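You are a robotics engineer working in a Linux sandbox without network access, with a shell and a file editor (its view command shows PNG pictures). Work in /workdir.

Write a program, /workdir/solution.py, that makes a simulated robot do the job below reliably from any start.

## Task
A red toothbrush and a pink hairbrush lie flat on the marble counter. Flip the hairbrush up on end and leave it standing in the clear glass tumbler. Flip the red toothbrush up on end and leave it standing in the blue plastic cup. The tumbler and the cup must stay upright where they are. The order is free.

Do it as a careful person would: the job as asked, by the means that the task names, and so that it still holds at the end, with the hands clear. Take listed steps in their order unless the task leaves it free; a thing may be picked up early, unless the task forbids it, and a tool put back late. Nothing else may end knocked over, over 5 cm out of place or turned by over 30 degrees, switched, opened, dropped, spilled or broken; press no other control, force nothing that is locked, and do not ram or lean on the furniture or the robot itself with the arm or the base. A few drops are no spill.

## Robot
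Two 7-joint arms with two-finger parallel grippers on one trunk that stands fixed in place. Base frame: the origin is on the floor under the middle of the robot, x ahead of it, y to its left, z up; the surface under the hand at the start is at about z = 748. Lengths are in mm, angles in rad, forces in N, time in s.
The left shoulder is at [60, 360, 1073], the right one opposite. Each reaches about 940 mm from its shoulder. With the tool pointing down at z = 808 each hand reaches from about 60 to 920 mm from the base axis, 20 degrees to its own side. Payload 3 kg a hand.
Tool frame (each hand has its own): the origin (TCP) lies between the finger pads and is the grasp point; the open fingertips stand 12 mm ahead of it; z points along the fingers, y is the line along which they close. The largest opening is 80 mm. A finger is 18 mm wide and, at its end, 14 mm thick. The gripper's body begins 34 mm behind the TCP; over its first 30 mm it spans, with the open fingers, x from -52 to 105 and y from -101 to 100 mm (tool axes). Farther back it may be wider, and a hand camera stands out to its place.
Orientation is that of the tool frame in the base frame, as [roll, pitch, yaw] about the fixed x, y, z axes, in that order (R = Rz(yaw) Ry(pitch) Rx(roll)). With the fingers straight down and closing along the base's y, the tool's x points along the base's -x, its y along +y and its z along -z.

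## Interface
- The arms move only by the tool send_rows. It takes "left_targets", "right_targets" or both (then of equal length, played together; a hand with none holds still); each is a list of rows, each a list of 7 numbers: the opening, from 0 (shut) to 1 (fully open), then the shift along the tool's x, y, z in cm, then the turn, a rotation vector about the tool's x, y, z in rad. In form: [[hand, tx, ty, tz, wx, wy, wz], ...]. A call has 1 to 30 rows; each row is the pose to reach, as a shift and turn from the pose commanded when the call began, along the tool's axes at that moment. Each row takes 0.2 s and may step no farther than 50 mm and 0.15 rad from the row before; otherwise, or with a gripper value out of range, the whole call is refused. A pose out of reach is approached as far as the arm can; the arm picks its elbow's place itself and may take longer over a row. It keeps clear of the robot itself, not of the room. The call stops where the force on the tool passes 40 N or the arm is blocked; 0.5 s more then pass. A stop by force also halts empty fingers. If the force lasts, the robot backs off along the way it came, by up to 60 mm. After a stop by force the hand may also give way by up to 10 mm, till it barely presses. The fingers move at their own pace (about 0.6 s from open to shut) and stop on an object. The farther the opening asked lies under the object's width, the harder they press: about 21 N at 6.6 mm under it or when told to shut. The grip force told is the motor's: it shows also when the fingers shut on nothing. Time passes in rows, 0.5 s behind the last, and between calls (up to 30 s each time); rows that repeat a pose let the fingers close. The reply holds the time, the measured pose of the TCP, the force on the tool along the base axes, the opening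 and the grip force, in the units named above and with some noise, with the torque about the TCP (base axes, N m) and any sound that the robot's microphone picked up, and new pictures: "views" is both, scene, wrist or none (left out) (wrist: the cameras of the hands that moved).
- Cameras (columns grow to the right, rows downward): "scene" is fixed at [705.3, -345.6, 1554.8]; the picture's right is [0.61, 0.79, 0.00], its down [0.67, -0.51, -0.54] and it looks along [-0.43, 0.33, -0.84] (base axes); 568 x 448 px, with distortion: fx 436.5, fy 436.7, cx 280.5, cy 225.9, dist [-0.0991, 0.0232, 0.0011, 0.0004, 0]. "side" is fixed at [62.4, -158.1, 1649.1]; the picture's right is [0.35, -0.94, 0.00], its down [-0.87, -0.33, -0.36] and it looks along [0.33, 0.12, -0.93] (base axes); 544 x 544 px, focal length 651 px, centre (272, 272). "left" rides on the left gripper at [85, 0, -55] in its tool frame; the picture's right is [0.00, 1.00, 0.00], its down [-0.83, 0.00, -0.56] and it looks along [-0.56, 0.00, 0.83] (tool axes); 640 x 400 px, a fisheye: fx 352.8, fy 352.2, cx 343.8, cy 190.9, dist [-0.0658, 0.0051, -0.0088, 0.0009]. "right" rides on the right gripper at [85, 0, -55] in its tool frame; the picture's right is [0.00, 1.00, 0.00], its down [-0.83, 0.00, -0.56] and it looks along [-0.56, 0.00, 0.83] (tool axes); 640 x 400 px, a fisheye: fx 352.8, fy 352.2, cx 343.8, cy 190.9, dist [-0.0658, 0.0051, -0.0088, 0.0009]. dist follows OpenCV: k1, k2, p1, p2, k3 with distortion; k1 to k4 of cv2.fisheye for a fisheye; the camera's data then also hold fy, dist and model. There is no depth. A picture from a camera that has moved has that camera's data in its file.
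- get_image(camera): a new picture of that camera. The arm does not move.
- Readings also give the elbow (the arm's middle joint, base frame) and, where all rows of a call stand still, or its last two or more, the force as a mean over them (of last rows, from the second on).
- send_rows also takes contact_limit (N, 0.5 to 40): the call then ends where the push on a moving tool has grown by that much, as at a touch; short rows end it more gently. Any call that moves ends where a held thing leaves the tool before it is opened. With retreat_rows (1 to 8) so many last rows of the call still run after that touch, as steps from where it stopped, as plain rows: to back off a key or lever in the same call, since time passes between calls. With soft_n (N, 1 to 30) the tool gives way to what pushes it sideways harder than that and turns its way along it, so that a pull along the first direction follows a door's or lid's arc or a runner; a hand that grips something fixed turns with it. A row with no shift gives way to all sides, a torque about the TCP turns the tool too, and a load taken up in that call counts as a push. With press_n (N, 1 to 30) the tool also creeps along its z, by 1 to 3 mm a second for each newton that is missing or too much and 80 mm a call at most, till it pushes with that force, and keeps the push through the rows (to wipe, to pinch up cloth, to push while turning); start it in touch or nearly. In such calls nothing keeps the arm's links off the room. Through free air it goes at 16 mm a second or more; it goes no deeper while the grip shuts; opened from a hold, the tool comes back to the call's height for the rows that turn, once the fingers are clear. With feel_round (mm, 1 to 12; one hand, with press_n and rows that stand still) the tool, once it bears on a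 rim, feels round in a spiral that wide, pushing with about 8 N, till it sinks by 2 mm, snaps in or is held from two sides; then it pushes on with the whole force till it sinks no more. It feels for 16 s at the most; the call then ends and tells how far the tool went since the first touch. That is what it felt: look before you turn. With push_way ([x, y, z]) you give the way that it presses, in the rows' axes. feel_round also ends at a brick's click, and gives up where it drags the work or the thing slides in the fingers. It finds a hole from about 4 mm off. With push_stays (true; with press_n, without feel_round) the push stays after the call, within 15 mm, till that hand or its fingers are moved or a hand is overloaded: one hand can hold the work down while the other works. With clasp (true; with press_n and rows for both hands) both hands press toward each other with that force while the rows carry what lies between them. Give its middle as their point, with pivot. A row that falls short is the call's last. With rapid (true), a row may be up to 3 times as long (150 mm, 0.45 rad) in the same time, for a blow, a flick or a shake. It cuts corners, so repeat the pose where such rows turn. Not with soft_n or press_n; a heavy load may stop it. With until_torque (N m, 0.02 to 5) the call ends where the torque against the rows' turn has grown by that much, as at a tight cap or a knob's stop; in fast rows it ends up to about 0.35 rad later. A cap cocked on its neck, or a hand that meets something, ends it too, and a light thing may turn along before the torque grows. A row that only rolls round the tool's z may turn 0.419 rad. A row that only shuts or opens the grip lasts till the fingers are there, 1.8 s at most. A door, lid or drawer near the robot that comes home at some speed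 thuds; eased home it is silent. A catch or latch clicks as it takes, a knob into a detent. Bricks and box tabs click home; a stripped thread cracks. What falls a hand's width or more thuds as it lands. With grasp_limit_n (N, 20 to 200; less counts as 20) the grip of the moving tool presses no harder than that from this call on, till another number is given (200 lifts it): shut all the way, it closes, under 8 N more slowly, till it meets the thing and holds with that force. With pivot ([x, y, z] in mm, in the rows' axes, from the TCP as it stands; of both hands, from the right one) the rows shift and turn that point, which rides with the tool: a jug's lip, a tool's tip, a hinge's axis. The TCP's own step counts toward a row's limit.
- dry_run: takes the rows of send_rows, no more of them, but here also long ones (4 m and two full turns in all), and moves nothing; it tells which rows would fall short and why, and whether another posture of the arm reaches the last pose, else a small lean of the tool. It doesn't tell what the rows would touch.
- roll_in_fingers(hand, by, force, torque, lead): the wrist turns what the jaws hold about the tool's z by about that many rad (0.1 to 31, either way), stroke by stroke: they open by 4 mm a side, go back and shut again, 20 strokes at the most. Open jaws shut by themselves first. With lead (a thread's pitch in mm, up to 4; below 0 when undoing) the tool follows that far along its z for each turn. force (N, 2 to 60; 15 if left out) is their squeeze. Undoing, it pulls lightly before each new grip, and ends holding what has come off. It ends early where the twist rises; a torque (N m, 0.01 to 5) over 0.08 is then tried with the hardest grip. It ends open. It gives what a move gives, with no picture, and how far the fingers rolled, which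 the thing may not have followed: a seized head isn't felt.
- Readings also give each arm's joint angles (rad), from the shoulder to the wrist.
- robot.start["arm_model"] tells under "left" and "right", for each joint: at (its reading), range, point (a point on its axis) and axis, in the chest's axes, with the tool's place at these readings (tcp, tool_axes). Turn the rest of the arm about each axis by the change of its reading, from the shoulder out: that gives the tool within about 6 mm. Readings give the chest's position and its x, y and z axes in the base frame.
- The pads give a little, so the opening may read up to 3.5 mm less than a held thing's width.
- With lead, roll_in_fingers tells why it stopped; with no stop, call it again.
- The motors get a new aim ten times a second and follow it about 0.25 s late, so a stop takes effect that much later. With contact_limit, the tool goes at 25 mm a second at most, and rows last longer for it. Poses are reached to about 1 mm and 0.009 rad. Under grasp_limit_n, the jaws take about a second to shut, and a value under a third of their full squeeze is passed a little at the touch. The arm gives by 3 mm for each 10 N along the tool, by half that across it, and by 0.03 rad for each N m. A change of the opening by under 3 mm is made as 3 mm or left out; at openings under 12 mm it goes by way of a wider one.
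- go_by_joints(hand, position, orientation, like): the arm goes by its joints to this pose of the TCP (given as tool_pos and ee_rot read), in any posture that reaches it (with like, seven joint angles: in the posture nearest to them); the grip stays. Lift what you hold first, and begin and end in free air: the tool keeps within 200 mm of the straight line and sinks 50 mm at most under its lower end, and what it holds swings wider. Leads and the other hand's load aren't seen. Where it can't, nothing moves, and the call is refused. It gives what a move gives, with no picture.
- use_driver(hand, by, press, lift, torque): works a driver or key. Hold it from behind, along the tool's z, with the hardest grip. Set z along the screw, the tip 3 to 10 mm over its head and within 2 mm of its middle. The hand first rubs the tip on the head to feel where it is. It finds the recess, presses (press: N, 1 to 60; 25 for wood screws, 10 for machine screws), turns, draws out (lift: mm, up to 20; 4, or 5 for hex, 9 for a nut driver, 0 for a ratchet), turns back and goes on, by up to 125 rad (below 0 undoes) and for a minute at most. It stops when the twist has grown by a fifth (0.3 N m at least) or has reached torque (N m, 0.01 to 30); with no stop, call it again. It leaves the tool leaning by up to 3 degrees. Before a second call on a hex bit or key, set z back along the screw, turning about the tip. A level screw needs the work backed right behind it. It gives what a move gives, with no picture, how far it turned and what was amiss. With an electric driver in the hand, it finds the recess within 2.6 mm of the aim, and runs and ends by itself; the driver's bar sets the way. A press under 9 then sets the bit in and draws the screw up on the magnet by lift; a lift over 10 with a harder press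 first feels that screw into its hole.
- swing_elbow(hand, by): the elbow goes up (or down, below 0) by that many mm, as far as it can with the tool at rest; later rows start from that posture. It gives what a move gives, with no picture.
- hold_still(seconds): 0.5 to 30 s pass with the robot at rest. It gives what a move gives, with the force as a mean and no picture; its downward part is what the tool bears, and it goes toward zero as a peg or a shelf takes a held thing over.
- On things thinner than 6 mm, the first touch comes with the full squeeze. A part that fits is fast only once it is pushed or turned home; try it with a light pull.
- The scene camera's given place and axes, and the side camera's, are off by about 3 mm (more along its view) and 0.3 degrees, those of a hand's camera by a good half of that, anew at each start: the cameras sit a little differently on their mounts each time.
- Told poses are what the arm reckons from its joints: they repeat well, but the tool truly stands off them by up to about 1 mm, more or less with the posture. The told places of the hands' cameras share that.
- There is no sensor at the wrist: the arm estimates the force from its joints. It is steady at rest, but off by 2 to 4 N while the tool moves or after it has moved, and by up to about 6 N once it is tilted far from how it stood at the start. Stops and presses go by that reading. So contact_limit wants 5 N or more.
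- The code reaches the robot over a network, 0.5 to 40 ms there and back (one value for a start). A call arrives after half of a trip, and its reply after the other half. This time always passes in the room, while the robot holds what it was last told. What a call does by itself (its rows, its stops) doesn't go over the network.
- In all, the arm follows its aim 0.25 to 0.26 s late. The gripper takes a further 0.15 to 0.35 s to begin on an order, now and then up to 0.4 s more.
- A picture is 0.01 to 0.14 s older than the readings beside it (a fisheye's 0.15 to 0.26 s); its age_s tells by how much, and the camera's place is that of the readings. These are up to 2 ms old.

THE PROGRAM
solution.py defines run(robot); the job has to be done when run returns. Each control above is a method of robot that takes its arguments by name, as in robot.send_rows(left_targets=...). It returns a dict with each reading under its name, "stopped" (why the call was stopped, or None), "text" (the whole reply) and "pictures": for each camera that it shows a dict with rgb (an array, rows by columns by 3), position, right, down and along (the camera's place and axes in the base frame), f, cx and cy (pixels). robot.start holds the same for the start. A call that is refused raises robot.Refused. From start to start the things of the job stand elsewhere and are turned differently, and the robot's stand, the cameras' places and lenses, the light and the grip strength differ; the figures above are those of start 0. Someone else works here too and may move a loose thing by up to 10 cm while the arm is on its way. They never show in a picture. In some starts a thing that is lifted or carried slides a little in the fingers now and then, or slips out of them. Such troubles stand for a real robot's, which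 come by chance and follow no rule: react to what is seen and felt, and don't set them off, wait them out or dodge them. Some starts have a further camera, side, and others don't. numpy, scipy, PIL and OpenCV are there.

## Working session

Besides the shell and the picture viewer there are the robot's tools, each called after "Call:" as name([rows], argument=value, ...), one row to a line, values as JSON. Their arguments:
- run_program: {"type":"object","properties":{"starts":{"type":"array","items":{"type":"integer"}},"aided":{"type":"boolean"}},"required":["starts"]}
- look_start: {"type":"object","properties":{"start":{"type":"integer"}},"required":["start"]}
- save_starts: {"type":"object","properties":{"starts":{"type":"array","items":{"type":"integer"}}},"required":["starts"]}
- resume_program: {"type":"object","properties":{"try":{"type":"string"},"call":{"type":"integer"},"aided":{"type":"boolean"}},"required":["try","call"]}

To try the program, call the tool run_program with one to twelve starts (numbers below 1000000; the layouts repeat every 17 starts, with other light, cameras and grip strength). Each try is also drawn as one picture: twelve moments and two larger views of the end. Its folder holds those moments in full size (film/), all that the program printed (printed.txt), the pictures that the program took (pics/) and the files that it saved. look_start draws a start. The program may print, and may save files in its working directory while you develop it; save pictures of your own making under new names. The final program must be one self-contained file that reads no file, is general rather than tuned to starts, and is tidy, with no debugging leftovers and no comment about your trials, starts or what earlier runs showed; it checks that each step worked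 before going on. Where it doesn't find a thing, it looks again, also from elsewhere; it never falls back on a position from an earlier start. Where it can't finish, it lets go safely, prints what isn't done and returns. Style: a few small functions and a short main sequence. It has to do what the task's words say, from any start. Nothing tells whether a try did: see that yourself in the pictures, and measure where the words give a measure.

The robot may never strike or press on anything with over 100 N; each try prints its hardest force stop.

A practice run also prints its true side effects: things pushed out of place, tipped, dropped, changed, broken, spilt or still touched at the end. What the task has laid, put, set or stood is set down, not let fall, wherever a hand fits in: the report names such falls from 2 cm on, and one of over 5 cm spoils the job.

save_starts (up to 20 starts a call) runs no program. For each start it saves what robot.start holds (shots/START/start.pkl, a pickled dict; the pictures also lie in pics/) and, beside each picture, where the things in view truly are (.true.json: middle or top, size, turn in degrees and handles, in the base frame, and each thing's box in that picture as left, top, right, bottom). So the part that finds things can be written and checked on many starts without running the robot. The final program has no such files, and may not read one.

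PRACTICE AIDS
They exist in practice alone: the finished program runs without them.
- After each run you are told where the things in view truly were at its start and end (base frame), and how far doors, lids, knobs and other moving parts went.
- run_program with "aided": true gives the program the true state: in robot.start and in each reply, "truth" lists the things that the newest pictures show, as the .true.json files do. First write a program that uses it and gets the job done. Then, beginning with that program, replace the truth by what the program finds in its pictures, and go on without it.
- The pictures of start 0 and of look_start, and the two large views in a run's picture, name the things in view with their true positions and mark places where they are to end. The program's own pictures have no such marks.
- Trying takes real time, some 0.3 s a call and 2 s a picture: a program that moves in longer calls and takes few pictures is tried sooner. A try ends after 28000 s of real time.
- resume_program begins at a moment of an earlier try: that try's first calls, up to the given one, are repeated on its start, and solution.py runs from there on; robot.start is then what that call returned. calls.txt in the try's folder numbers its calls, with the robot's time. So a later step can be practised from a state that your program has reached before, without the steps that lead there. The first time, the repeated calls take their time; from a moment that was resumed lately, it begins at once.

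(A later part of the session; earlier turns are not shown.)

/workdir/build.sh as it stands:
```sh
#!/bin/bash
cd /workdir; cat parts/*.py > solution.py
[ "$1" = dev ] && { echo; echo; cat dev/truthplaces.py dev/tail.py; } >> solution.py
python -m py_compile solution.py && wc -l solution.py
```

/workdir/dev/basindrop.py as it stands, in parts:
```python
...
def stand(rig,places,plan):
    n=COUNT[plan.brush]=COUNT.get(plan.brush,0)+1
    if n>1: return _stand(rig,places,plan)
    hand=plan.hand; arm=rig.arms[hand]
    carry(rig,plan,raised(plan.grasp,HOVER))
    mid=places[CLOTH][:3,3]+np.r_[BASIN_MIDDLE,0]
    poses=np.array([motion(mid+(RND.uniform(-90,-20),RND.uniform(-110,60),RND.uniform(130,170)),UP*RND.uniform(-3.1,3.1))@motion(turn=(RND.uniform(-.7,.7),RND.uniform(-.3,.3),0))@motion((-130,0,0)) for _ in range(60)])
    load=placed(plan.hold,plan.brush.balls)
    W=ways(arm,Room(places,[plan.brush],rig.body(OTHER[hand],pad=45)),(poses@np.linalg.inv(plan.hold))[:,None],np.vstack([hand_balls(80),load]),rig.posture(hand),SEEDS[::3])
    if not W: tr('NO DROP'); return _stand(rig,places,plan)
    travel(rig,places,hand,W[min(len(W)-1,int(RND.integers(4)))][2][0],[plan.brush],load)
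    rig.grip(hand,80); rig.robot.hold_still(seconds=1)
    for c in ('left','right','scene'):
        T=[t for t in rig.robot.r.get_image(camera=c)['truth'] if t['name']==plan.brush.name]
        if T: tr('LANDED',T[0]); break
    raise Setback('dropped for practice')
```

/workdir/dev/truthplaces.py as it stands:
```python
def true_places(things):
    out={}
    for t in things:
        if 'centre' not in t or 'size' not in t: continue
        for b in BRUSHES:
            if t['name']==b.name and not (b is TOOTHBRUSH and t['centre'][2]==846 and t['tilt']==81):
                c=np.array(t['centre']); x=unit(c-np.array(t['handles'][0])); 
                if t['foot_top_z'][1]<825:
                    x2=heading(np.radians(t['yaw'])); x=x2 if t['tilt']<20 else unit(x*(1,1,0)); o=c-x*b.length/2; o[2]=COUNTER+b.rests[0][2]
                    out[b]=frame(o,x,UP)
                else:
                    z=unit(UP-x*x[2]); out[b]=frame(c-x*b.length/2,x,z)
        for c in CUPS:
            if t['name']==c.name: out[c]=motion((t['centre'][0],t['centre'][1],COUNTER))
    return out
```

```bash
cd /workdir && grep " 13[345]\.[0-9] s" runs/031_start8/calls.txt; for r in $(ls -d runs/03[2-4]*); do echo == $r; grep -v "plast\|survey tooth\|survey tumbl\|watcher" $r/trace.txt | cut -c1-190 | head -45; done
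```

```text
76 133.8 s send_rows
77 133.9 s get_image
78 133.9 s get_image
== runs/032_start4
 129.8    refused go_by_joints it found no way there; nothing moved
 129.8    refused go_by_joints it found no way there; nothing moved
 131.7    refused go_by_joints it found no way there; nothing moved
 141.0    survey hairb OK n64 m0.75 e0.16 [682. 282. 638.] (array([0.34, 0.94, 0.  ]), 'roll 180')  err [ -11.    3. -119.    6.   -3. -119.]
 141.0 SURVEY missing [] cpu 25.3
 141.0 PLAN toothbrush left stand cost 8.9 d 147 tilt 8 side 1 toward -144 cpu 2.2
 179.6    aim m0.90 d3 err [-2. -0.  0. -2.  3.  0.]
 185.0    aim m0.89 d1 err [-2. -1.  0. -1.  2.  0.]
 189.8  pick None w 9.6
 196.0    held m0.70 e0.36 butt [ 0.3  1.6 -4.5] deg [ 0.6 -1.5 -0.4] err [  9.   3.  -1. -13.  -8.  -1.]
 201.4    held m0.55 e0.21 butt [ 1.9  0.1 -0.2] deg [0.9 0.1 0. ] err [  9.   2.  -2. -10.  -6.  -3.]
 205.3  insert True w 8.4
 210.8    let_go tooth OK n1 m0.75 e0.51 [451. -88. 753.] (array([-0.35, -0.28,  0.89]), 'roll -4') d25 err [ 2. -0.  2. -6. -4. -2.]
 220.0    survey hairb OK n2 m0.76 e0.16 [682. 282. 638.] (array([0.34, 0.94, 0.  ]), 'roll 180') d0 err [ -11.    3. -119.    6.   -3. -119.]
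 220.0 SURVEY missing [] cpu 5.2
 220.0 PLAN hairbrush left shift cost 4.1 d 85 tilt 0 side 1 toward 70 cpu 2.0
 233.8    aim m0.88 d8 err [  -6.   -3. -119.    2.   -5. -119.]
 243.3    aim m0.84 d7 err [  -2.    3. -119.    2.    2. -119.]
 249.1  pick None w 24.5
 260.3  shift None w 24.2
 266.2    let_go hairb OK n2 m0.87 e0.11 [446. 414. 778.] (array([0.34, 0.94, 0.  ]), 'roll 180') d2 err [-1. -0. 21. -0. -1. 21.]
 272.2    survey hairb OK n2 m0.77 e0.19 [443. 420. 778.] (array([0.37, 0.93, 0.  ]), 'roll 180') d7 err [-5.  6. 21.  3.  3. 21.]
 272.2 SURVEY missing [] cpu 5.3
 272.2 PLAN hairbrush left stand cost 6.5 d 168 tilt -0 side 1 toward 18 cpu 2.1
 289.5    aim m0.90 d8 err [-2. -1. 21. -0. -2. 21.]
 293.3    aim m0.83 d6 err [ 3.  2. 21. -1.  3. 21.]
 298.8  pick None w 67.2
 303.4    posture off [-0.14 -0.    0.14  0.    0.   -0.01  0.  ]
 307.7    insert tumbl OK n1 m0.52 e0.11 [293. -57. 748.]  d2 err [-3. -1.]
 307.7    held m0.51 e0.24 butt [ 6.4  2.6 31.7] deg [-0.5 12.7 -0.8] err [  2.  12.   4. -26. -15.   4.]
 307.7  insert False w 67.2
 311.4    insert tumbl OK n1 m0.58 e0.13 [293. -56. 748.]  d2 err [-3. -0.]
 311.4    held m0.46 e0.18 butt [-0.   4.7  0.3] deg [ 0.7  0.6 -1.6] err [  3.   7.   2. -27. -11.   9.]
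 317.6    insert tumbl OK n1 m0.58 e0.13 [293. -57. 748.]  d2 err [-3. -1.]
 317.6    held m0.56 e0.31 butt [ 1.1  5.8 -2.4] deg [-1.8 -0.5 -2.1] err [  4.   1.   4. -27.  -8.  12.]
 322.8  insert True w 67.2
 328.5    let_go hairb OK n1 m0.77 e0.56 [268. -68. 769.] (array([0.55, 0.2 , 0.82]), 'roll 170') d28 err [  1.   3.   2. -20.  -7.  21.]
 333.0    survey hairb OK n1 m0.69 e0.34 [268. -70. 764.] (array([0.55, 0.2 , 0.81]), 'roll 177') d6 err [  1.   1.  -3. -18.  -8.  15.]
 333.0 SURVEY missing [] cpu 5.4
 333.0 Done: the hairbrush stands in the tumbler.
== runs/033_start5
  83.6    survey hairb OK n64 m0.76 e0.20 [686. 221. 617.] (array([0.23, 0.97, 0.  ]), 'roll 0')  err [   4.    2. -140.   10.    1. -140.]
  83.6 SURVEY missing [] cpu 23.3
  83.6 PLAN toothbrush left stand cost 9.6 d 147 tilt 8 side 1 toward 54 cpu 4.2
 125.6    aim m0.92 d2 err [ 2. -1.  0. -2. -3.  0.]
 130.4    aim m0.76 d3 err [ 2. -4.  0. -0. -5.  0.]
 135.1  pick None w 9.5
 142.8    held m0.65 e0.40 butt [-1.1 -1.6 -5.1] deg [-1.8 -0.9  0.4] err [-4. -3. -0. 10. 10. -1.]
 148.4    held m0.59 e0.30 butt [-0.3 -0.4 -0.8] deg [-1.1 -0.7 -0.1] err [-1. -2. -1.  7. 10. -2.]
 152.5  insert True w 8.7
 158.2    let_go tooth OK n1 m0.67 e0.42 [395. -44. 752.] (array([0.07, 0.09, 0.99]), 'roll 1') d22 err [ 17.  23.   2. -15. -19.  16.]
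 169.2    survey hairb OK n2 m0.74 e0.19 [686. 219. 617.] (array([0.23, 0.97, 0.  ]), 'roll 0') d2 err [   3.    1. -140.    8.   -0. -140.]
 169.2 SURVEY missing [] cpu 3.4
 169.2 PLAN hairbrush left shift cost 4.9 d 85 tilt -0 side 1 toward 77 cpu 2.1
 181.3    aim m0.91 d10 err [  -2.   -1. -140.   -2.   -1. -140.]
 190.8    aim m0.77 d5 err [  -1.   -6. -140.   -3.   -5. -140.]
 191.9    stopped send_rows stopped in row 7 (left hand): the force on the tool changed by as much as was asked; the commanded pose now li
 197.5  pick None w 24.3
 208.3  shift None w 23.9
 214.4    let_go hairb OK n2 m0.93 e0.29 [450. 349. 757.] (array([0.24, 0.97, 0.  ]), 'roll 0') d2 err [-2.  0.  0.  2. -1.  0.]
 220.3    survey hairb OK n2 m0.77 e0.26 [450. 351. 757.] (array([0.23, 0.97, 0.  ]), 'roll 0') d2 err [-1.  2.  0.  1.  1.  0.]
 220.3 SURVEY missing [] cpu 1.0
 220.3 PLAN hairbrush left stand cost 7.6 d 168 tilt -0 side 1 toward 18 cpu 2.3
 233.7    aim m0.88 d2 err [-1.  1.  0.  2. -0.  0.]
 237.6    aim m0.86 d2 err [-2.  2.  0.  3.  1.  0.]
 243.1  pick None w 67.3
 249.8    insert tumbl OK n1 m0.38 e0.06 [273.  -2. 748.]  d2 err [-0. -2.]
 249.8    held m0.58 e0.27 butt [ 3.6 -3.8  5.3] deg [-0.5  1.2  1.3] err [-9. -7.  4. 26.  9.  2.]
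 255.1    insert tumbl OK n1 m0.37 e0.05 [273.  -2. 748.]  d3 err [-0. -2.]
 255.1    held m0.68 e0.38 butt [-1.6  0.8 -3.1] deg [ 1.2 -1.3 -0.3] err [-8. -5.  3. 27.  7. -0.]
 259.5  insert True w 67.3
 265.2    let_go hairb OK n8 m0.69 e0.62 [247.  -8. 765.] (array([0.55, 0.16, 0.82]), 'roll 1') d31 err [ -5.  -3.   5.  25.   9. -13.]
 272.4    survey hairb OK n1 m0.70 e0.42 [248.  -6. 765.] (array([0.53, 0.17, 0.83]), 'roll 1') d5 err [ -4.  -1.   5.  23.  13. -12.]
 272.4 SURVEY missing [] cpu 3.1
 272.4 Done: the hairbrush stands in the tumbler.
== runs/034_start12
  93.5    survey hairb OK n40 m0.65 e0.17 [725. 252. 617.] (array([0.22, 0.97, 0.  ]), 'roll 0')  err [   8.    3. -140.   20.    0. -140.]
 116.0 SURVEY missing [] cpu 18.4
 116.0 PLAN toothbrush right stand cost 10.7 d 142 tilt 16 side 1 toward -54 cpu 4.0
 132.8    aim m0.96 d4 err [ 5. -1.  0.  3. -0.  0.]
 137.5    aim m0.85 d2 err [5. 1. 0. 4. 1. 0.]
 142.1  pick None w 7.4
 142.1    stopped send_rows stopped in row 7 (right hand): the held thing left the tool; the commanded pose is now the measured one
 143.8 Setback: the toothbrush slipped out of the fingers.
 149.8    let_go tooth OK n2 m0.88 e0.41 [ 435. -230.  753.] (array([-0.26, -0.97,  0.  ]), 'roll 0') d14 err [ 6. -2.  0.  3. -1.  0.]
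 160.7    survey hairb OK n2 m0.66 e0.17 [726. 251. 617.] (array([0.2 , 0.98, 0.  ]), 'roll 0') d3 err [  10.    2. -140.   17.    1. -140.]
 160.7 SURVEY missing [] cpu 1.3
 160.7 PLAN toothbrush right stand cost 10.7 d 142 tilt 16 side 1 toward -72 cpu 2.6
 176.7    aim m0.95 d4 err [ 6. -1.  0.  3. -0.  0.]
 181.3    aim m0.88 d1 err [7. 0. 0. 4. 1. 0.]
 185.9  pick None w 7.6
 193.8    held m0.72 e0.32 butt [ 4.   3.6 -4.3] deg [ 2.7 -1.8 -0.9] err [  1.   7.   3.   7. -11.   2.]
 199.2    held m0.56 e0.17 butt [ 3.3  0.1 -1.6] deg [ 0.7 -0.2  0.3] err [  2.   5.   6.   9. -12.   5.]
 203.0  insert True w 7.3
 208.8    let_go tooth OK n1 m0.75 e0.48 [ 492. -163.  760.] (array([ 0.18, -0.42,  0.89]), 'roll -11') d19 err [ 7.  7. 10.  6. -8.  3.]
 217.2    survey hairb OK n2 m0.66 e0.17 [726. 251. 617.] (array([0.2 , 0.98, 0.  ]), 'roll 0') d1 err [   9.    2. -140.   16.    1. -140.]
 217.2 SURVEY missing [] cpu 1.0
 217.2 PLAN hairbrush left shift cost 3.6 d 85 tilt -0 side 1 toward 78 cpu 2.0
 226.6    aim m0.91 d15 err [  -4.   -3. -140.    6.   -5. -140.]
 236.1    aim m0.73 d9 err [   0.   -9. -140.   -3.   -9. -140.]
 237.1    stopped send_rows stopped in row 7 (left hand): the force on the tool changed by as much as was asked; the commanded pose now li
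 242.5  pick None w 24.8
 252.9  shift None w 24.7
 259.1    let_go hairb OK n2 m0.93 e0.30 [494. 331. 757.] (array([0.18, 0.98, 0.  ]), 'roll 0') d3 err [ 0. -1.  0.  5. -1.  0.]
 264.6    survey hairb OK n2 m0.75 e0.30 [497. 333. 757.] (array([0.17, 0.99, 0.  ]), 'roll 0') d4 err [3. 2. 0. 6. 1. 0.]
 264.6 SURVEY missing [] cpu 1.0
 264.6 PLAN hairbrush left stand cost 7.7 d 168 tilt -0 side 1 toward 36 cpu 2.0
 278.9    aim m0.89 d4 err [ 1. -1.  0.  3. -1.  0.]
 282.7    aim m0.84 d3 err [-0.  1.  0.  5. -0.  0.]
 288.2  pick None w 67.3
 288.2    stopped send_rows stopped in row 6 (left hand): the held thing left the tool; the commanded pose is now the measured one
 289.9 Setback: the hairbrush slipped out of the fingers.
 296.1    let_go hairb OK n2 m0.80 e0.48 [492. 333. 757.] (array([0.2 , 0.98, 0.  ]), 'roll 0') d6 err [ 1. -1.  0.  3. -1.  0.]
 305.3    survey hairb OK n2 m0.75 e0.30 [494. 336. 757.] (array([0.2 , 0.98, 0.  ]), 'roll 0') d3 err [2. 2. 0. 5. 1. 0.]
 305.3 SURVEY missing [] cpu 1.0
 305.3 PLAN hairbrush left stand cost 8.2 d 170 tilt 8 side 1 toward 36 cpu 2.0
 320.6    aim m0.89 d3 err [-0.  0.  0.  4. -1.  0.]
 324.4    aim m0.81 d3 err [-3.  0.  0.  6. -2.  0.]
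 329.6  pick None w 67.3
 336.9    insert tumbl OK n1 m0.37 e0.04 [519. -11. 748.]  d4 err [4. 2.]
 336.9    held m0.59 e0.34 butt [  7.8  12.2 -32.7] deg [  1.  -10.6  -4.1] err [ 1. -2.  5. 23. 17.  9.]
```

Call:
resume_program(try="031_start8", call=78, aided=true)

```text
start 8: the program ran to its end; ended at 366 s after 116 calls; force stops 0; side effects: none; picture: runs/035_start8/film.png
truly, at the start (base frame, mm): hairbrush middle [294.0, 583.0, 768.0], turned -104.0 degrees; tumbler top [425.0, 282.0, 760.0], turned -25.0 degrees; toothbrush middle [240.0, -190.0, 756.0], turned -87.0 degrees; beaker top [303.0, 165.0, 752.0], turned -159.0 degrees; plastic cup middle [303.0, 165.0, 798.0], turned -159.0 degrees; soap pump bottle pump middle [897.0, -11.0, 906.0], slid to -0.0 (shut 0.0, open 13.0); lid middle [895.0, -135.0, 949.0], turned -80.0 degrees; tumbler middle [425.0, 282.0, 794.0], turned -25.0 degrees; towel ring middle [156.0, 735.0, 604.0], turned to 0.0 degrees (shut 0.0, open 100.0); bar of soap middle [785.0, -150.0, 772.0], turned -81.0 degrees; soap dish middle [785.0, -150.0, 760.0], turned -85.0 degrees
truly, at the end (base frame, mm): hairbrush middle [403.0, 301.0, 865.0], turned 139.0 degrees; tumbler top [425.0, 282.0, 760.0], turned -25.0 degrees; toothbrush middle [300.0, 183.0, 838.0], turned 90.0 degrees; beaker top [303.0, 165.0, 752.0], turned -159.0 degrees; tumbler middle [425.0, 282.0, 794.0], turned -25.0 degrees
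truly, parts that move: soap pump bottle pump slides from 0 (shut) to 13 (open) mm: -0 at the start, -0 to -0 on the way, -0 at the end; towel ring turns from 0 (shut) to 100 (open) degrees: 0 at the start, 0 to 0 on the way, 0 at the end; pop-up drain stopper slides from 0 (shut) to 10 (open) mm: -0 at the start, -0 to -0 on the way, -0 at the end; tap lever turns from 0 (shut) to 40 (open) degrees: -0 at the start, -0 to -0 on the way, -0 at the end; tap temperature dial turns from 0 (shut) to 90 (open) degrees: 0 at the start, 0 to 0 on the way, 0 at the end; top vanity drawer slides from 0 (shut) to 575 (open) mm: 0 at the start, 0 to 0 on the way, 0 at the end; second vanity drawer slides from 0 (shut) to 575 (open) mm: 0 at the start, 0 to 0 on the way, 0 at the end; third vanity drawer slides from 0 (shut) to 575 (open) mm: 0 at the start, 0 to 0 on the way, 0 at the end
resumed; keys ['chest position', 'chest axes', 'taken', 'truth', 'pictures', 'arm_model']
Done: the toothbrush stands in the plastic cup.
Done: the hairbrush stands in the tumbler.
```

```bash
cd /workdir && for r in $(ls -d runs/035*); do echo == $r; grep -v "plast\|tooth\|survey tumbl\|watcher" $r/trace.txt | cut -c1-190 | head -60; done; sed -i 's/^    if n>1: return _stand(rig,places,plan)/    if COUNT.get("dropped"): return _stand(rig,places,plan)/; s/^    rig.grip(hand,80); rig.robot.hold_still/    COUNT["dropped"]=1; rig.grip(hand,80); rig.robot.hold_still/' dev/basindrop.py; ./build.sh dev && cat dev/basindrop.py >> solution.py
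```

```text
== runs/035_start8
 141.5    survey hairb OK n64 m0.66 e0.16 [722. 254. 617.] (array([-0.02,  1.  ,  0.  ]), 'roll 0')  err [   6.    3. -140.    8.    3. -140.]
 141.5 SURVEY missing [] cpu 24.3
 182.7    aim m0.94 d2 err [ 1. -2.  0. -2. -2.  0.]
 187.3    aim m0.75 d2 err [ 2. -0.  0. -2. -0.  0.]
 191.9  pick None w 7.8
 200.0    held m0.55 e0.18 butt [-2.4 -0.3  1.3] deg [-0.5  0.9  0.1] err [-2. -7. -0.  2. 13. -1.]
 205.4    held m0.48 e0.12 butt [-0.3 -0.  -6.3] deg [ 1.5 -3.2  0.2] err [-0. -2. -1. -0. 10. -2.]
 210.0  insert True w 7.8
 224.1    survey hairb OK n2 m0.67 e0.17 [722. 254. 617.] (array([-0.02,  1.  ,  0.  ]), 'roll 0') d1 err [   6.    3. -140.    9.    3. -140.]
 224.1 SURVEY missing [] cpu 5.2
 224.1 PLAN hairbrush left shift cost 6.1 d 87 tilt 8 side 1 toward 91 cpu 1.3
 236.9    aim m0.96 d11 err [  -2.   -2. -140.   -1.   -2. -140.]
 246.3    aim m0.73 d6 err [  -5.   -6. -140.    4.   -6. -140.]
 247.3    stopped send_rows stopped in row 7 (left hand): the force on the tool changed by as much as was asked; the commanded pose now li
 252.8  pick None w 24.2
 264.1  shift None w 24.2
 270.2    let_go hairb OK n2 m0.97 e0.24 [444. 385. 757.] (array([-0.01,  1.  ,  0.  ]), 'roll 0') d3 err [-1.  1.  0.  2.  1.  0.]
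 276.1    survey hairb OK n65 m0.59 e0.17 [445. 386. 757.] (array([-0.02,  1.  ,  0.  ]), 'roll 0') d2 err [0. 2. 0. 1. 2. 0.]
 276.1 SURVEY missing [] cpu 25.4
 276.1 PLAN hairbrush left stand cost 7.6 d 150 tilt -0 side 1 toward 144 cpu 2.2
 314.0    aim m0.89 d1 err [ 1.  1.  0. -0.  1.  0.]
 317.8    aim m0.89 d1 err [0. 1. 0. 1. 1. 0.]
 323.3  pick None w 64.7
 329.3    insert tumbl OK n1 m0.28 e0.01 [427. 280. 748.]  d2 err [ 2. -2.]
 329.3    held m0.55 e0.13 butt [ 1.5 -2.6 -1.7] deg [-2.3 -1.2  0.9] err [  6.  -2.   2. -21.  17.   1.]
 334.4    insert tumbl OK n1 m0.27 e0.00 [426. 280. 748.]  d2 err [ 1. -2.]
 334.4    held m0.51 e0.10 butt [ 0.6 -1.3  1.8] deg [-1.   0.2  0.4] err [  7.  -2.   4. -21.  15.   0.]
 339.5  insert True w 64.7
 345.1    let_go hairb OK n59 m0.64 e0.37 [445. 262. 764.] (array([-0.43,  0.37,  0.82]), 'roll 16') d31 err [  5.  -3.   4. -22.  11. -13.]
 365.4    survey hairb OK n8 m0.66 e0.25 [438. 270. 758.] (array([-0.4 ,  0.32,  0.86]), 'roll 8') d13 err [ -2.   5.  -2. -21.   9. -11.]
 365.4 SURVEY missing [] cpu 7.6
 365.4 Done: the hairbrush stands in the tumbler.
1323 solution.py
```

Call:
run_program(starts=[1,7,9,13,21,22], aided=true)

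```text
start 1: the program ran to its end; ended at 69 s after 35 calls; force stops 0; side effects: none; picture: runs/036_start1/film.png
truly, at the start (base frame, mm): hairbrush middle [342.0, 251.0, 768.0], turned -91.0 degrees; tumbler top [462.0, 90.0, 760.0], turned 136.0 degrees; toothbrush middle [266.0, 88.0, 756.0], turned -97.0 degrees; beaker top [377.0, -112.0, 752.0], turned -169.0 degrees; plastic cup middle [377.0, -112.0, 798.0], turned -169.0 degrees; bar of soap middle [785.0, -200.0, 772.0], turned -81.0 degrees; lid middle [895.0, -185.0, 949.0], turned -80.0 degrees; tumbler middle [462.0, 90.0, 794.0], turned 136.0 degrees; soap dish middle [785.0, -200.0, 760.0], turned -85.0 degrees; tap lever middle [848.0, 497.0, 844.0], turned to -0.0 degrees (shut 0.0, open 40.0); soap pump bottle pump middle [897.0, -61.0, 906.0], slid to -0.0 (shut 0.0, open 13.0); tap temperature dial middle [867.0, 496.0, 836.0], turned to 0.0 degrees (shut 0.0, open 90.0); top vanity drawer middle [498.0, -283.0, 653.0], slid to 0.0 (shut 0.0, open 575.0); blue cloth middle [609.0, -434.0, 749.0], its own corners [[462.0, -579.0, 749.0], [743.0, -581.0, 749.0], [751.0, -298.0, 749.0], [469.0, -295.0, 749.0]], 100% lying open; mouthwash bottle middle [895.0, -185.0, 854.0], turned -80.0 degrees; sponge middle [798.0, -337.0, 764.0]
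truly, at the end (base frame, mm): hairbrush middle [724.0, 377.0, 639.0], turned -69.0 degrees; tumbler top [462.0, 90.0, 760.0], turned 136.0 degrees; toothbrush middle [266.0, 88.0, 756.0], turned -97.0 degrees; beaker top [377.0, -112.0, 752.0], turned -169.0 degrees
truly, parts that move: tap lever turns from 0 (shut) to 40 (open) degrees: -0 at the start, -0 to -0 on the way, -0 at the end; soap pump bottle pump slides from 0 (shut) to 13 (open) mm: -0 at the start, -0 to -0 on the way, -0 at the end; tap temperature dial turns from 0 (shut) to 90 (open) degrees: 0 at the start, 0 to 0 on the way, 0 at the end; top vanity drawer slides from 0 (shut) to 575 (open) mm: 0 at the start, 0 to 0 on the way, 0 at the end; pop-up drain stopper slides from 0 (shut) to 10 (open) mm: -0 at the start, -0 to -0 on the way, -0 at the end
Setback: dropped for practice.
Not done: the toothbrush was not seen standing in the plastic cup.
Not done: the hairbrush was not seen standing in the tumbler.

start 7: the program ran to its end; ended at 111 s after 65 calls; force stops 0; side effects: none; picture: runs/036_start7/film.png
truly, at the start (base frame, mm): hairbrush middle [425.0, 393.0, 768.0], turned -141.0 degrees; tumbler top [458.0, -112.0, 760.0], turned 21.0 degrees; toothbrush middle [304.0, -292.0, 756.0], turned -76.0 degrees; beaker top [513.0, 0.0, 752.0], turned -22.0 degrees; tumbler middle [458.0, -112.0, 794.0], turned 21.0 degrees; plastic cup middle [513.0, 0.0, 798.0], turned -22.0 degrees; blue cloth middle [659.0, -384.0, 749.0], its own corners [[512.0, -529.0, 749.0], [793.0, -531.0, 749.0], [801.0, -248.0, 749.0], [520.0, -245.0, 749.0]], 100% lying open; bar of soap middle [835.0, -150.0, 772.0], turned -81.0 degrees; soap dish middle [835.0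, -150.0, 760.0], turned -85.0 degrees; sponge middle [848.0, -287.0, 764.0]
truly, at the end (base frame, mm): hairbrush middle [789.0, 448.0, 633.0], turned -41.0 degrees; tumbler top [458.0, -112.0, 760.0], turned 21.0 degrees; toothbrush middle [304.0, -292.0, 756.0], turned -76.0 degrees; beaker top [513.0, 0.0, 752.0], turned -22.0 degrees
truly, parts that move: socket switch turns from -7 (shut) to 7 (open) degrees: -7 at the start, -7 to -7 on the way, -7 at the end; pop-up drain stopper slides from 0 (shut) to 10 (open) mm: -0 at the start, -0 to -0 on the way, -0 at the end; tap lever turns from 0 (shut) to 40 (open) degrees: -0 at the start, -0 to -0 on the way, -0 at the end; soap pump bottle pump slides from 0 (shut) to 13 (open) mm: -0 at the start, -0 to -0 on the way, -0 at the end; tap temperature dial turns from 0 (shut) to 90 (open) degrees: 0 at the start, 0 to 0 on the way, 0 at the end
Setback: the hairbrush no longer lies where it did.
Setback: dropped for practice.
Not done: the toothbrush was not seen standing in the plastic cup.
Not done: the hairbrush was not seen standing in the tumbler.

start 9: the program ran to its end; ended at 240 s after 146 calls; force stops 0; side effects: none; picture: runs/036_start9/film.png
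truly, at the start (base frame, mm): hairbrush middle [336.0, 467.0, 768.0], turned -53.0 degrees; tumbler top [407.0, 118.0, 760.0], turned -132.0 degrees; toothbrush middle [294.0, -202.0, 756.0], turned -11.0 degrees; beaker top [260.0, -97.0, 752.0], turned 99.0 degrees; tumbler middle [407.0, 118.0, 794.0], turned -132.0 degrees; plastic cup middle [260.0, -97.0, 798.0], turned 99.0 degrees; top vanity drawer middle [498.0, -233.0, 653.0], slid to 0.0 (shut 0.0, open 575.0); bar of soap middle [785.0, -150.0, 772.0], turned -81.0 degrees; soap dish middle [785.0, -150.0, 760.0], turned -85.0 degrees; tap lever middle [848.0, 547.0, 844.0], turned to -0.0 degrees (shut 0.0, open 40.0); blue cloth middle [609.0, -384.0, 749.0], its own corners [[462.0, -529.0, 749.0], [743.0, -531.0, 749.0], [751.0, -248.0, 749.0], [470.0, -245.0, 749.0]], 100% lying open; tap temperature dial middle [867.0, 546.0, 836.0], turned to 0.0 degrees (shut 0.0, open 90.0); lid middle [895.0, -135.0, 949.0], turned -80.0 degrees; soap pump bottle pump middle [897.0, -10.0, 906.0], slid to -0.0 (shut 0.0, open 13.0); sponge middle [798.0, -287.0, 764.0]; mouthwash bottle middle [895.0, -135.0, 854.0], turned -80.0 degrees
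truly, at the end (base frame, mm): hairbrush middle [435.0, 113.0, 865.0], turned -11.0 degrees; tumbler top [407.0, 118.0, 760.0], turned -132.0 degrees; toothbrush middle [294.0, -202.0, 756.0], turned -11.0 degrees; beaker top [260.0, -97.0, 752.0], turned 99.0 degrees; socket switch middle [620.0, -535.0, 1147.0], turned to -7.0 degrees (shut -7.0, open 7.0)
truly, parts that move: top vanity drawer slides from 0 (shut) to 575 (open) mm: 0 at the start, 0 to 0 on the way, 0 at the end; tap lever turns from 0 (shut) to 40 (open) degrees: -0 at the start, -0 to -0 on the way, -0 at the end; tap temperature dial turns from 0 (shut) to 90 (open) degrees: 0 at the start, 0 to 0 on the way, 0 at the end; soap pump bottle pump slides from 0 (shut) to 13 (open) mm: -0 at the start, -0 to -0 on the way, -0 at the end; socket switch turns from -7 (shut) to 7 (open) degrees: -7 at the start, -7 to -7 on the way, -7 at the end; towel ring turns from 0 (shut) to 100 (open) degrees: 0 at the start, 0 to 0 on the way, 0 at the end; pop-up drain stopper slides from 0 (shut) to 10 (open) mm: -0 at the start, -0 to -0 on the way, -0 at the end
Setback: the hairbrush no longer lies where it did.
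Setback: the hairbrush slipped out of the fingers.
Setback: dropped for practice.
Not done: the toothbrush was not seen standing in the plastic cup.
Done: the hairbrush stands in the tumbler.

start 13: the program ran to its end; ended at 153 s after 85 calls; force stops 0; side effects: none; picture: runs/036_start13/film.png
truly, at the start (base frame, mm): hairbrush middle [499.0, 354.0, 768.0], turned 34.0 degrees; tumbler top [539.0, 95.0, 760.0], turned -2.0 degrees; toothbrush middle [445.0, -309.0, 756.0], turned -55.0 degrees; beaker top [408.0, -47.0, 752.0], turned 97.0 degrees; tumbler middle [539.0, 95.0, 794.0], turned -2.0 degrees; plastic cup middle [408.0, -47.0, 798.0], turned 97.0 degrees; blue cloth middle [709.0, -384.0, 749.0], its own corners [[562.0, -529.0, 749.0], [843.0, -531.0, 749.0], [851.0, -248.0, 749.0], [569.0, -245.0, 749.0]], 100% lying open; top vanity drawer middle [598.0, -233.0, 653.0], slid to 0.0 (shut 0.0, open 575.0); bar of soap middle [885.0, -150.0, 772.0], turned -81.0 degrees; soap dish middle [885.0, -150.0, 760.0], turned -85.0 degrees; lid middle [995.0, -135.0, 949.0], turned -80.0 degrees; sponge middle [898.0, -287.0, 764.0]
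truly, at the end (base frame, mm): hairbrush middle [845.0, 338.0, 641.0], turned 54.0 degrees; tumbler top [539.0, 95.0, 760.0], turned -2.0 degrees; toothbrush middle [445.0, -309.0, 756.0], turned -55.0 degrees; beaker top [408.0, -47.0, 752.0], turned 97.0 degrees
truly, parts that move: top vanity drawer slides from 0 (shut) to 575 (open) mm: 0 at the start, 0 to 0 on the way, 0 at the end; pop-up drain stopper slides from 0 (shut) to 10 (open) mm: -0 at the start, -0 to -0 on the way, -0 at the end; tap lever turns from 0 (shut) to 40 (open) degrees: -0 at the start, -0 to -0 on the way, -0 at the end; soap pump bottle pump slides from 0 (shut) to 13 (open) mm: -0 at the start, -0 to -0 on the way, -0 at the end; spray bottle trigger turns from 0 (shut) to 20 (open) degrees: -0 at the start, -0 to -0 on the way, -0 at the end; tap temperature dial turns from 0 (shut) to 90 (open) degrees: 0 at the start, 0 to 0 on the way, 0 at the end
Setback: the hairbrush no longer lies where it did.
Setback: the hairbrush slipped out of the fingers.
Setback: dropped for practice.
Not done: the toothbrush was not seen standing in the plastic cup.
Not done: the hairbrush was not seen standing in the tumbler.

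start 21: the program ran to its end; ended at 169 s after 99 calls; force stops 0; side effects: none; picture: runs/036_start21/film.png
truly, at the start (base frame, mm): hairbrush middle [335.0, 391.0, 768.0], turned 84.0 degrees; tumbler top [296.0, -56.0, 760.0], turned 38.0 degrees; toothbrush middle [334.0, -291.0, 756.0], turned 165.0 degrees; beaker top [434.0, -102.0, 752.0], turned 39.0 degrees; spray bottle trigger middle [833.0, -467.0, 973.0], turned to -0.0 degrees (shut 0.0, open 20.0); blue cloth middle [609.0, -384.0, 749.0], its own corners [[462.0, -529.0, 749.0], [743.0, -531.0, 749.0], [751.0, -248.0, 749.0], [470.0, -245.0, 749.0]], 100% lying open; sponge middle [798.0, -287.0, 764.0]; toothbrush middle [875.0, -336.0, 846.0], turned 134.0 degrees; lid middle [895.0, -135.0, 949.0], turned -80.0 degrees; bar of soap middle [785.0, -150.0, 772.0], turned -81.0 degrees; soap dish middle [785.0, -150.0, 760.0], turned -85.0 degrees; plastic cup middle [434.0, -102.0, 798.0], turned 39.0 degrees; worn toothbrush middle [907.0, -373.0, 846.0], turned -46.0 degrees; toothbrush cup middle [890.0, -355.0, 798.0], turned -70.0 degrees; nail brush middle [778.0, -492.0, 765.0], turned -88.0 degrees; spray bottle middle [865.0, -485.0, 883.0], turned -30.0 degrees
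truly, at the end (base frame, mm): hairbrush middle [324.0, -49.0, 865.0], turned 14.0 degrees; tumbler top [296.0, -56.0, 760.0], turned 38.0 degrees; toothbrush middle [334.0, -291.0, 756.0], turned 165.0 degrees; beaker top [434.0, -102.0, 752.0], turned 39.0 degrees; socket switch middle [620.0, -535.0, 1147.0], turned to -7.0 degrees (shut -7.0, open 7.0)
truly, parts that move: spray bottle trigger turns from 0 (shut) to 20 (open) degrees: -0 at the start, -0 to -0 on the way, -0 at the end; socket switch turns from -7 (shut) to 7 (open) degrees: -7 at the start, -7 to -7 on the way, -7 at the end; towel ring turns from 0 (shut) to 100 (open) degrees: 0 at the start, 0 to 0 on the way, 0 at the end; top vanity drawer slides from 0 (shut) to 575 (open) mm: 0 at the start, 0 to 0 on the way, 0 at the end; tap lever turns from 0 (shut) to 40 (open) degrees: -0 at the start, -0 to -0 on the way, -0 at the end; tap temperature dial turns from 0 (shut) to 90 (open) degrees: 0 at the start, 0 to 0 on the way, 0 at the end; pop-up drain stopper slides from 0 (shut) to 10 (open) mm: -0 at the start, -0 to -0 on the way, -0 at the end
Setback: dropped for practice.
Not done: the toothbrush was not seen standing in the plastic cup.
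Done: the hairbrush stands in the tumbler.

start 22: the program ran to its end; ended at 189 s after 98 calls; force stops 0; side effects: none; picture: runs/036_start22/film.png
truly, at the start (base frame, mm): hairbrush middle [434.0, 494.0, 768.0], turned 99.0 degrees; tumbler top [273.0, 0.0, 760.0], turned -13.0 degrees; toothbrush middle [358.0, -212.0, 756.0], turned -63.0 degrees; beaker top [391.0, -53.0, 752.0], turned -17.0 degrees; lid middle [895.0, -185.0, 949.0], turned -80.0 degrees; soap pump bottle pump middle [897.0, -61.0, 906.0], slid to -0.0 (shut 0.0, open 13.0); bar of soap middle [785.0, -200.0, 772.0], turned -81.0 degrees; mouthwash bottle middle [895.0, -185.0, 854.0], turned -80.0 degrees; soap dish middle [785.0, -200.0, 760.0], turned -85.0 degrees; soap pump bottle middle [900.0, -70.0, 816.0], turned -75.0 degrees; plastic cup middle [391.0, -53.0, 798.0], turned -17.0 degrees; tumbler middle [273.0, 0.0, 794.0], turned -13.0 degrees; sponge middle [798.0, -337.0, 764.0]; toothbrush middle [875.0, -386.0, 846.0], turned 134.0 degrees; spray bottle trigger middle [833.0, -517.0, 973.0], turned to -0.0 degrees (shut 0.0, open 20.0)
truly, at the end (base frame, mm): hairbrush middle [318.0, 14.0, 853.0], turned 22.0 degrees; tumbler top [272.0, 0.0, 760.0], turned -14.0 degrees; toothbrush middle [358.0, -212.0, 756.0], turned -63.0 degrees; beaker top [391.0, -53.0, 752.0], turned -17.0 degrees; socket switch middle [620.0, -585.0, 1147.0], turned to -7.0 degrees (shut -7.0, open 7.0)
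truly, parts that move: soap pump bottle pump slides from 0 (shut) to 13 (open) mm: -0 at the start, -0 to -0 on the way, -0 at the end; spray bottle trigger turns from 0 (shut) to 20 (open) degrees: -0 at the start, -0 to -0 on the way, -0 at the end; socket switch turns from -7 (shut) to 7 (open) degrees: -7 at the start, -7 to -7 on the way, -7 at the end; towel ring turns from 0 (shut) to 100 (open) degrees: 0 at the start, 0 to 0 on the way, 0 at the end; tap lever turns from 0 (shut) to 40 (open) degrees: -0 at the start, -0 to -0 on the way, -0 at the end; tap temperature dial turns from 0 (shut) to 90 (open) degrees: 0 at the start, 0 to 0 on the way, 0 at the end; top vanity drawer slides from 0 (shut) to 575 (open) mm: 0 at the start, 0 to 0 on the way, 0 at the end; pop-up drain stopper slides from 0 (shut) to 10 (open) mm: -0 at the start, -0 to -0 on the way, -0 at the end
Setback: dropped for practice.
Not done: the toothbrush was not seen standing in the plastic cup.
Done: the hairbrush stands in the tumbler.
```

```bash
cd /workdir && for r in $(ls -d runs/036*); do echo == $r; sed -n '/LANDED/,$p' $r/trace.txt | grep "LANDED\|PLAN\|Setback\|stopped\|pick\|Done\|Not done: the hair\|survey hairb" | cut -c1-170 | head -24; done
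```

```text
== runs/036_start1
  42.5 LANDED {'name': 'hairbrush', 'centre': [724.0, 377.0, 639.0], 'size': [234.0, 68.0, 40.0], 'yaw': -69.0, 'tilt': 15, 'foot_top_z': [603.0, 675.0], 'handles': [[701
  42.5 Setback: dropped for practice.
  68.8    survey hairb OK n2 m0.78 e0.26 [697. 489. 617.] (array([ 0.32, -0.95,  0.  ]), 'roll 0') d7 err [  15.    2. -140.    5.   -1. -140.]
  68.8 Not done: the hairbrush was not seen standing in the tumbler.
== runs/036_start13
 122.3 LANDED {'name': 'hairbrush', 'centre': [845.0, 338.0, 641.0], 'size': [234.0, 68.0, 40.0], 'yaw': 54.0, 'tilt': 103, 'foot_top_z': [603.0, 679.0], 'handles': [[812
 122.3 Setback: dropped for practice.
 152.8    survey hairb OK n66 m0.53 e0.12 [790. 229. 620.] (array([0.56, 0.82, 0.12]), 'roll -116') d6 err [  -1.   -5. -137.   22.  -21. -108.]
 152.8 Not done: the hairbrush was not seen standing in the tumbler.
== runs/036_start21
  41.9 LANDED {'name': 'hairbrush', 'centre': [720.0, 404.0, 636.0], 'size': [234.0, 68.0, 40.0], 'yaw': 104.0, 'tilt': 4, 'foot_top_z': [610.0, 663.0], 'handles': [[737.
  41.9 Setback: dropped for practice.
  69.6    survey hairb OK n2 m0.69 e0.19 [748. 292. 617.] (array([-0.19,  0.98,  0.  ]), 'roll 0') d5 err [  -1.    1. -140.   12.    4. -140.]
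  69.6 PLAN hairbrush left shift cost 9.0 d 134 tilt -8 side -1 toward 72 cpu 2.1
  94.6  pick None w 60.1
 114.7    survey hairb OK n2 m0.74 e0.26 [413. 377. 757.] (array([0.33, 0.95, 0.  ]), 'roll 0') d4 err [-1.  3.  0.  3.  2.  0.]
 114.7 PLAN hairbrush left stand cost 7.7 d 168 tilt -0 side 1 toward 18 cpu 2.2
 139.6  pick None w 67.1
 169.1    survey hairb OK n1 m0.83 e0.50 [270. -63. 765.] (array([0.54, 0.16, 0.83]), 'roll 1') d5 err [ -5.  -1.   5.  22.   9. -11.]
 169.1 Done: the hairbrush stands in the tumbler.
== runs/036_start22
  60.4 LANDED {'name': 'hairbrush', 'centre': [720.0, 334.0, 626.0], 'size': [234.0, 68.0, 40.0], 'yaw': 51.0, 'tilt': 175, 'foot_top_z': [597.0, 656.0], 'handles': [[676
  60.4 Setback: dropped for practice.
  87.7    survey hairb OK n2 m0.72 e0.15 [640. 247. 638.] (array([0.65, 0.76, 0.  ]), 'roll 180') d5 err [  -7.    5. -119.    0.   -1. -119.]
  87.7 PLAN hairbrush left shift cost 2.2 d 85 tilt 0 side 1 toward 49 cpu 2.1
 113.3  pick None w 23.8
 137.3    survey hairb OK n2 m0.66 e0.17 [356. 376. 778.] (array([0.68, 0.73, 0.  ]), 'roll 180') d7 err [-7.  1. 21.  1. -5. 21.]
 137.3 PLAN hairbrush left stand cost 5.1 d 168 tilt 0 side 1 toward 18 cpu 1.8
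 160.8  pick None w 67.3
 189.0    survey hairb OK n1 m0.65 e0.36 [245. -14. 766.] (array([0.53, 0.23, 0.82]), 'roll 175') d3 err [  2.   2.  -2. -24.  -4.  20.]
 189.0 Done: the hairbrush stands in the tumbler.
== runs/036_start7
  82.3 LANDED {'name': 'hairbrush', 'centre': [789.0, 448.0, 633.0], 'size': [234.0, 68.0, 40.0], 'yaw': -41.0, 'tilt': 164, 'foot_top_z': [598.0, 668.0], 'handles': [[73
  82.3 Setback: dropped for practice.
 110.6    survey hairb OK n66 m0.65 e0.09 [704. 525. 638.] (array([ 0.75, -0.66,  0.  ]), 'roll 180') d10 err [  -0.   -3. -119.    5.    3. -119.]
 110.6 Not done: the hairbrush was not seen standing in the tumbler.
== runs/036_start9
 110.1 LANDED {'name': 'hairbrush', 'centre': [704.0, 373.0, 641.0], 'size': [234.0, 68.0, 40.0], 'yaw': -6.0, 'tilt': 11, 'foot_top_z': [610.0, 672.0], 'handles': [[634.
 110.1 Setback: dropped for practice.
 140.4    survey hairb OK n2 m0.77 e0.25 [595. 390. 617.] (array([ 0.99, -0.14,  0.  ]), 'roll 0') d8 err [   7.    5. -140.    7.   -3. -140.]
 140.4 PLAN hairbrush left shift cost 6.3 d 57 tilt 8 side -1 toward -36 cpu 2.0
 159.6    stopped send_rows stopped in row 7 (left hand): the force on the tool changed by as much as was asked; the commanded pose now li
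 165.1  pick None w 26.1
 185.9    survey hairb OK n2 m0.87 e0.41 [286. 417. 757.] (array([ 0.81, -0.58,  0.  ]), 'roll 0') d1 err [-1.  2.  0. -2.  1.  0.]
 185.9 PLAN hairbrush right stand cost 7.2 d 168 tilt -0 side 1 toward -18 cpu 3.1
 212.4  pick None w 67.3
 240.2    survey hairb OK n57 m0.60 e0.33 [379. 121. 760.] (array([ 0.55, -0.1 ,  0.83]), 'roll -7') d16 err [ -7.   2.   0.  24.  -9. -18.]
 240.2 Done: the hairbrush stands in the tumbler.
```

```bash
cd /workdir && cat build.sh && ./build.sh && wc -l solution.py && ls parts && awk 'length>120' solution.py | wc -l && python -m pyflakes solution.py 2>&1 | head
```

```text
#!/bin/bash
cd /workdir; cat parts/*.py > solution.py
[ "$1" = dev ] && { echo; echo; cat dev/truthplaces.py dev/tail.py; } >> solution.py
python -m py_compile solution.py && wc -l solution.py
1232 solution.py
1232 solution.py
a_head.py
b_robot.py
c_sight.py
d_plan.py
e_job.py
0
python3.13: No module named pyflakes
```

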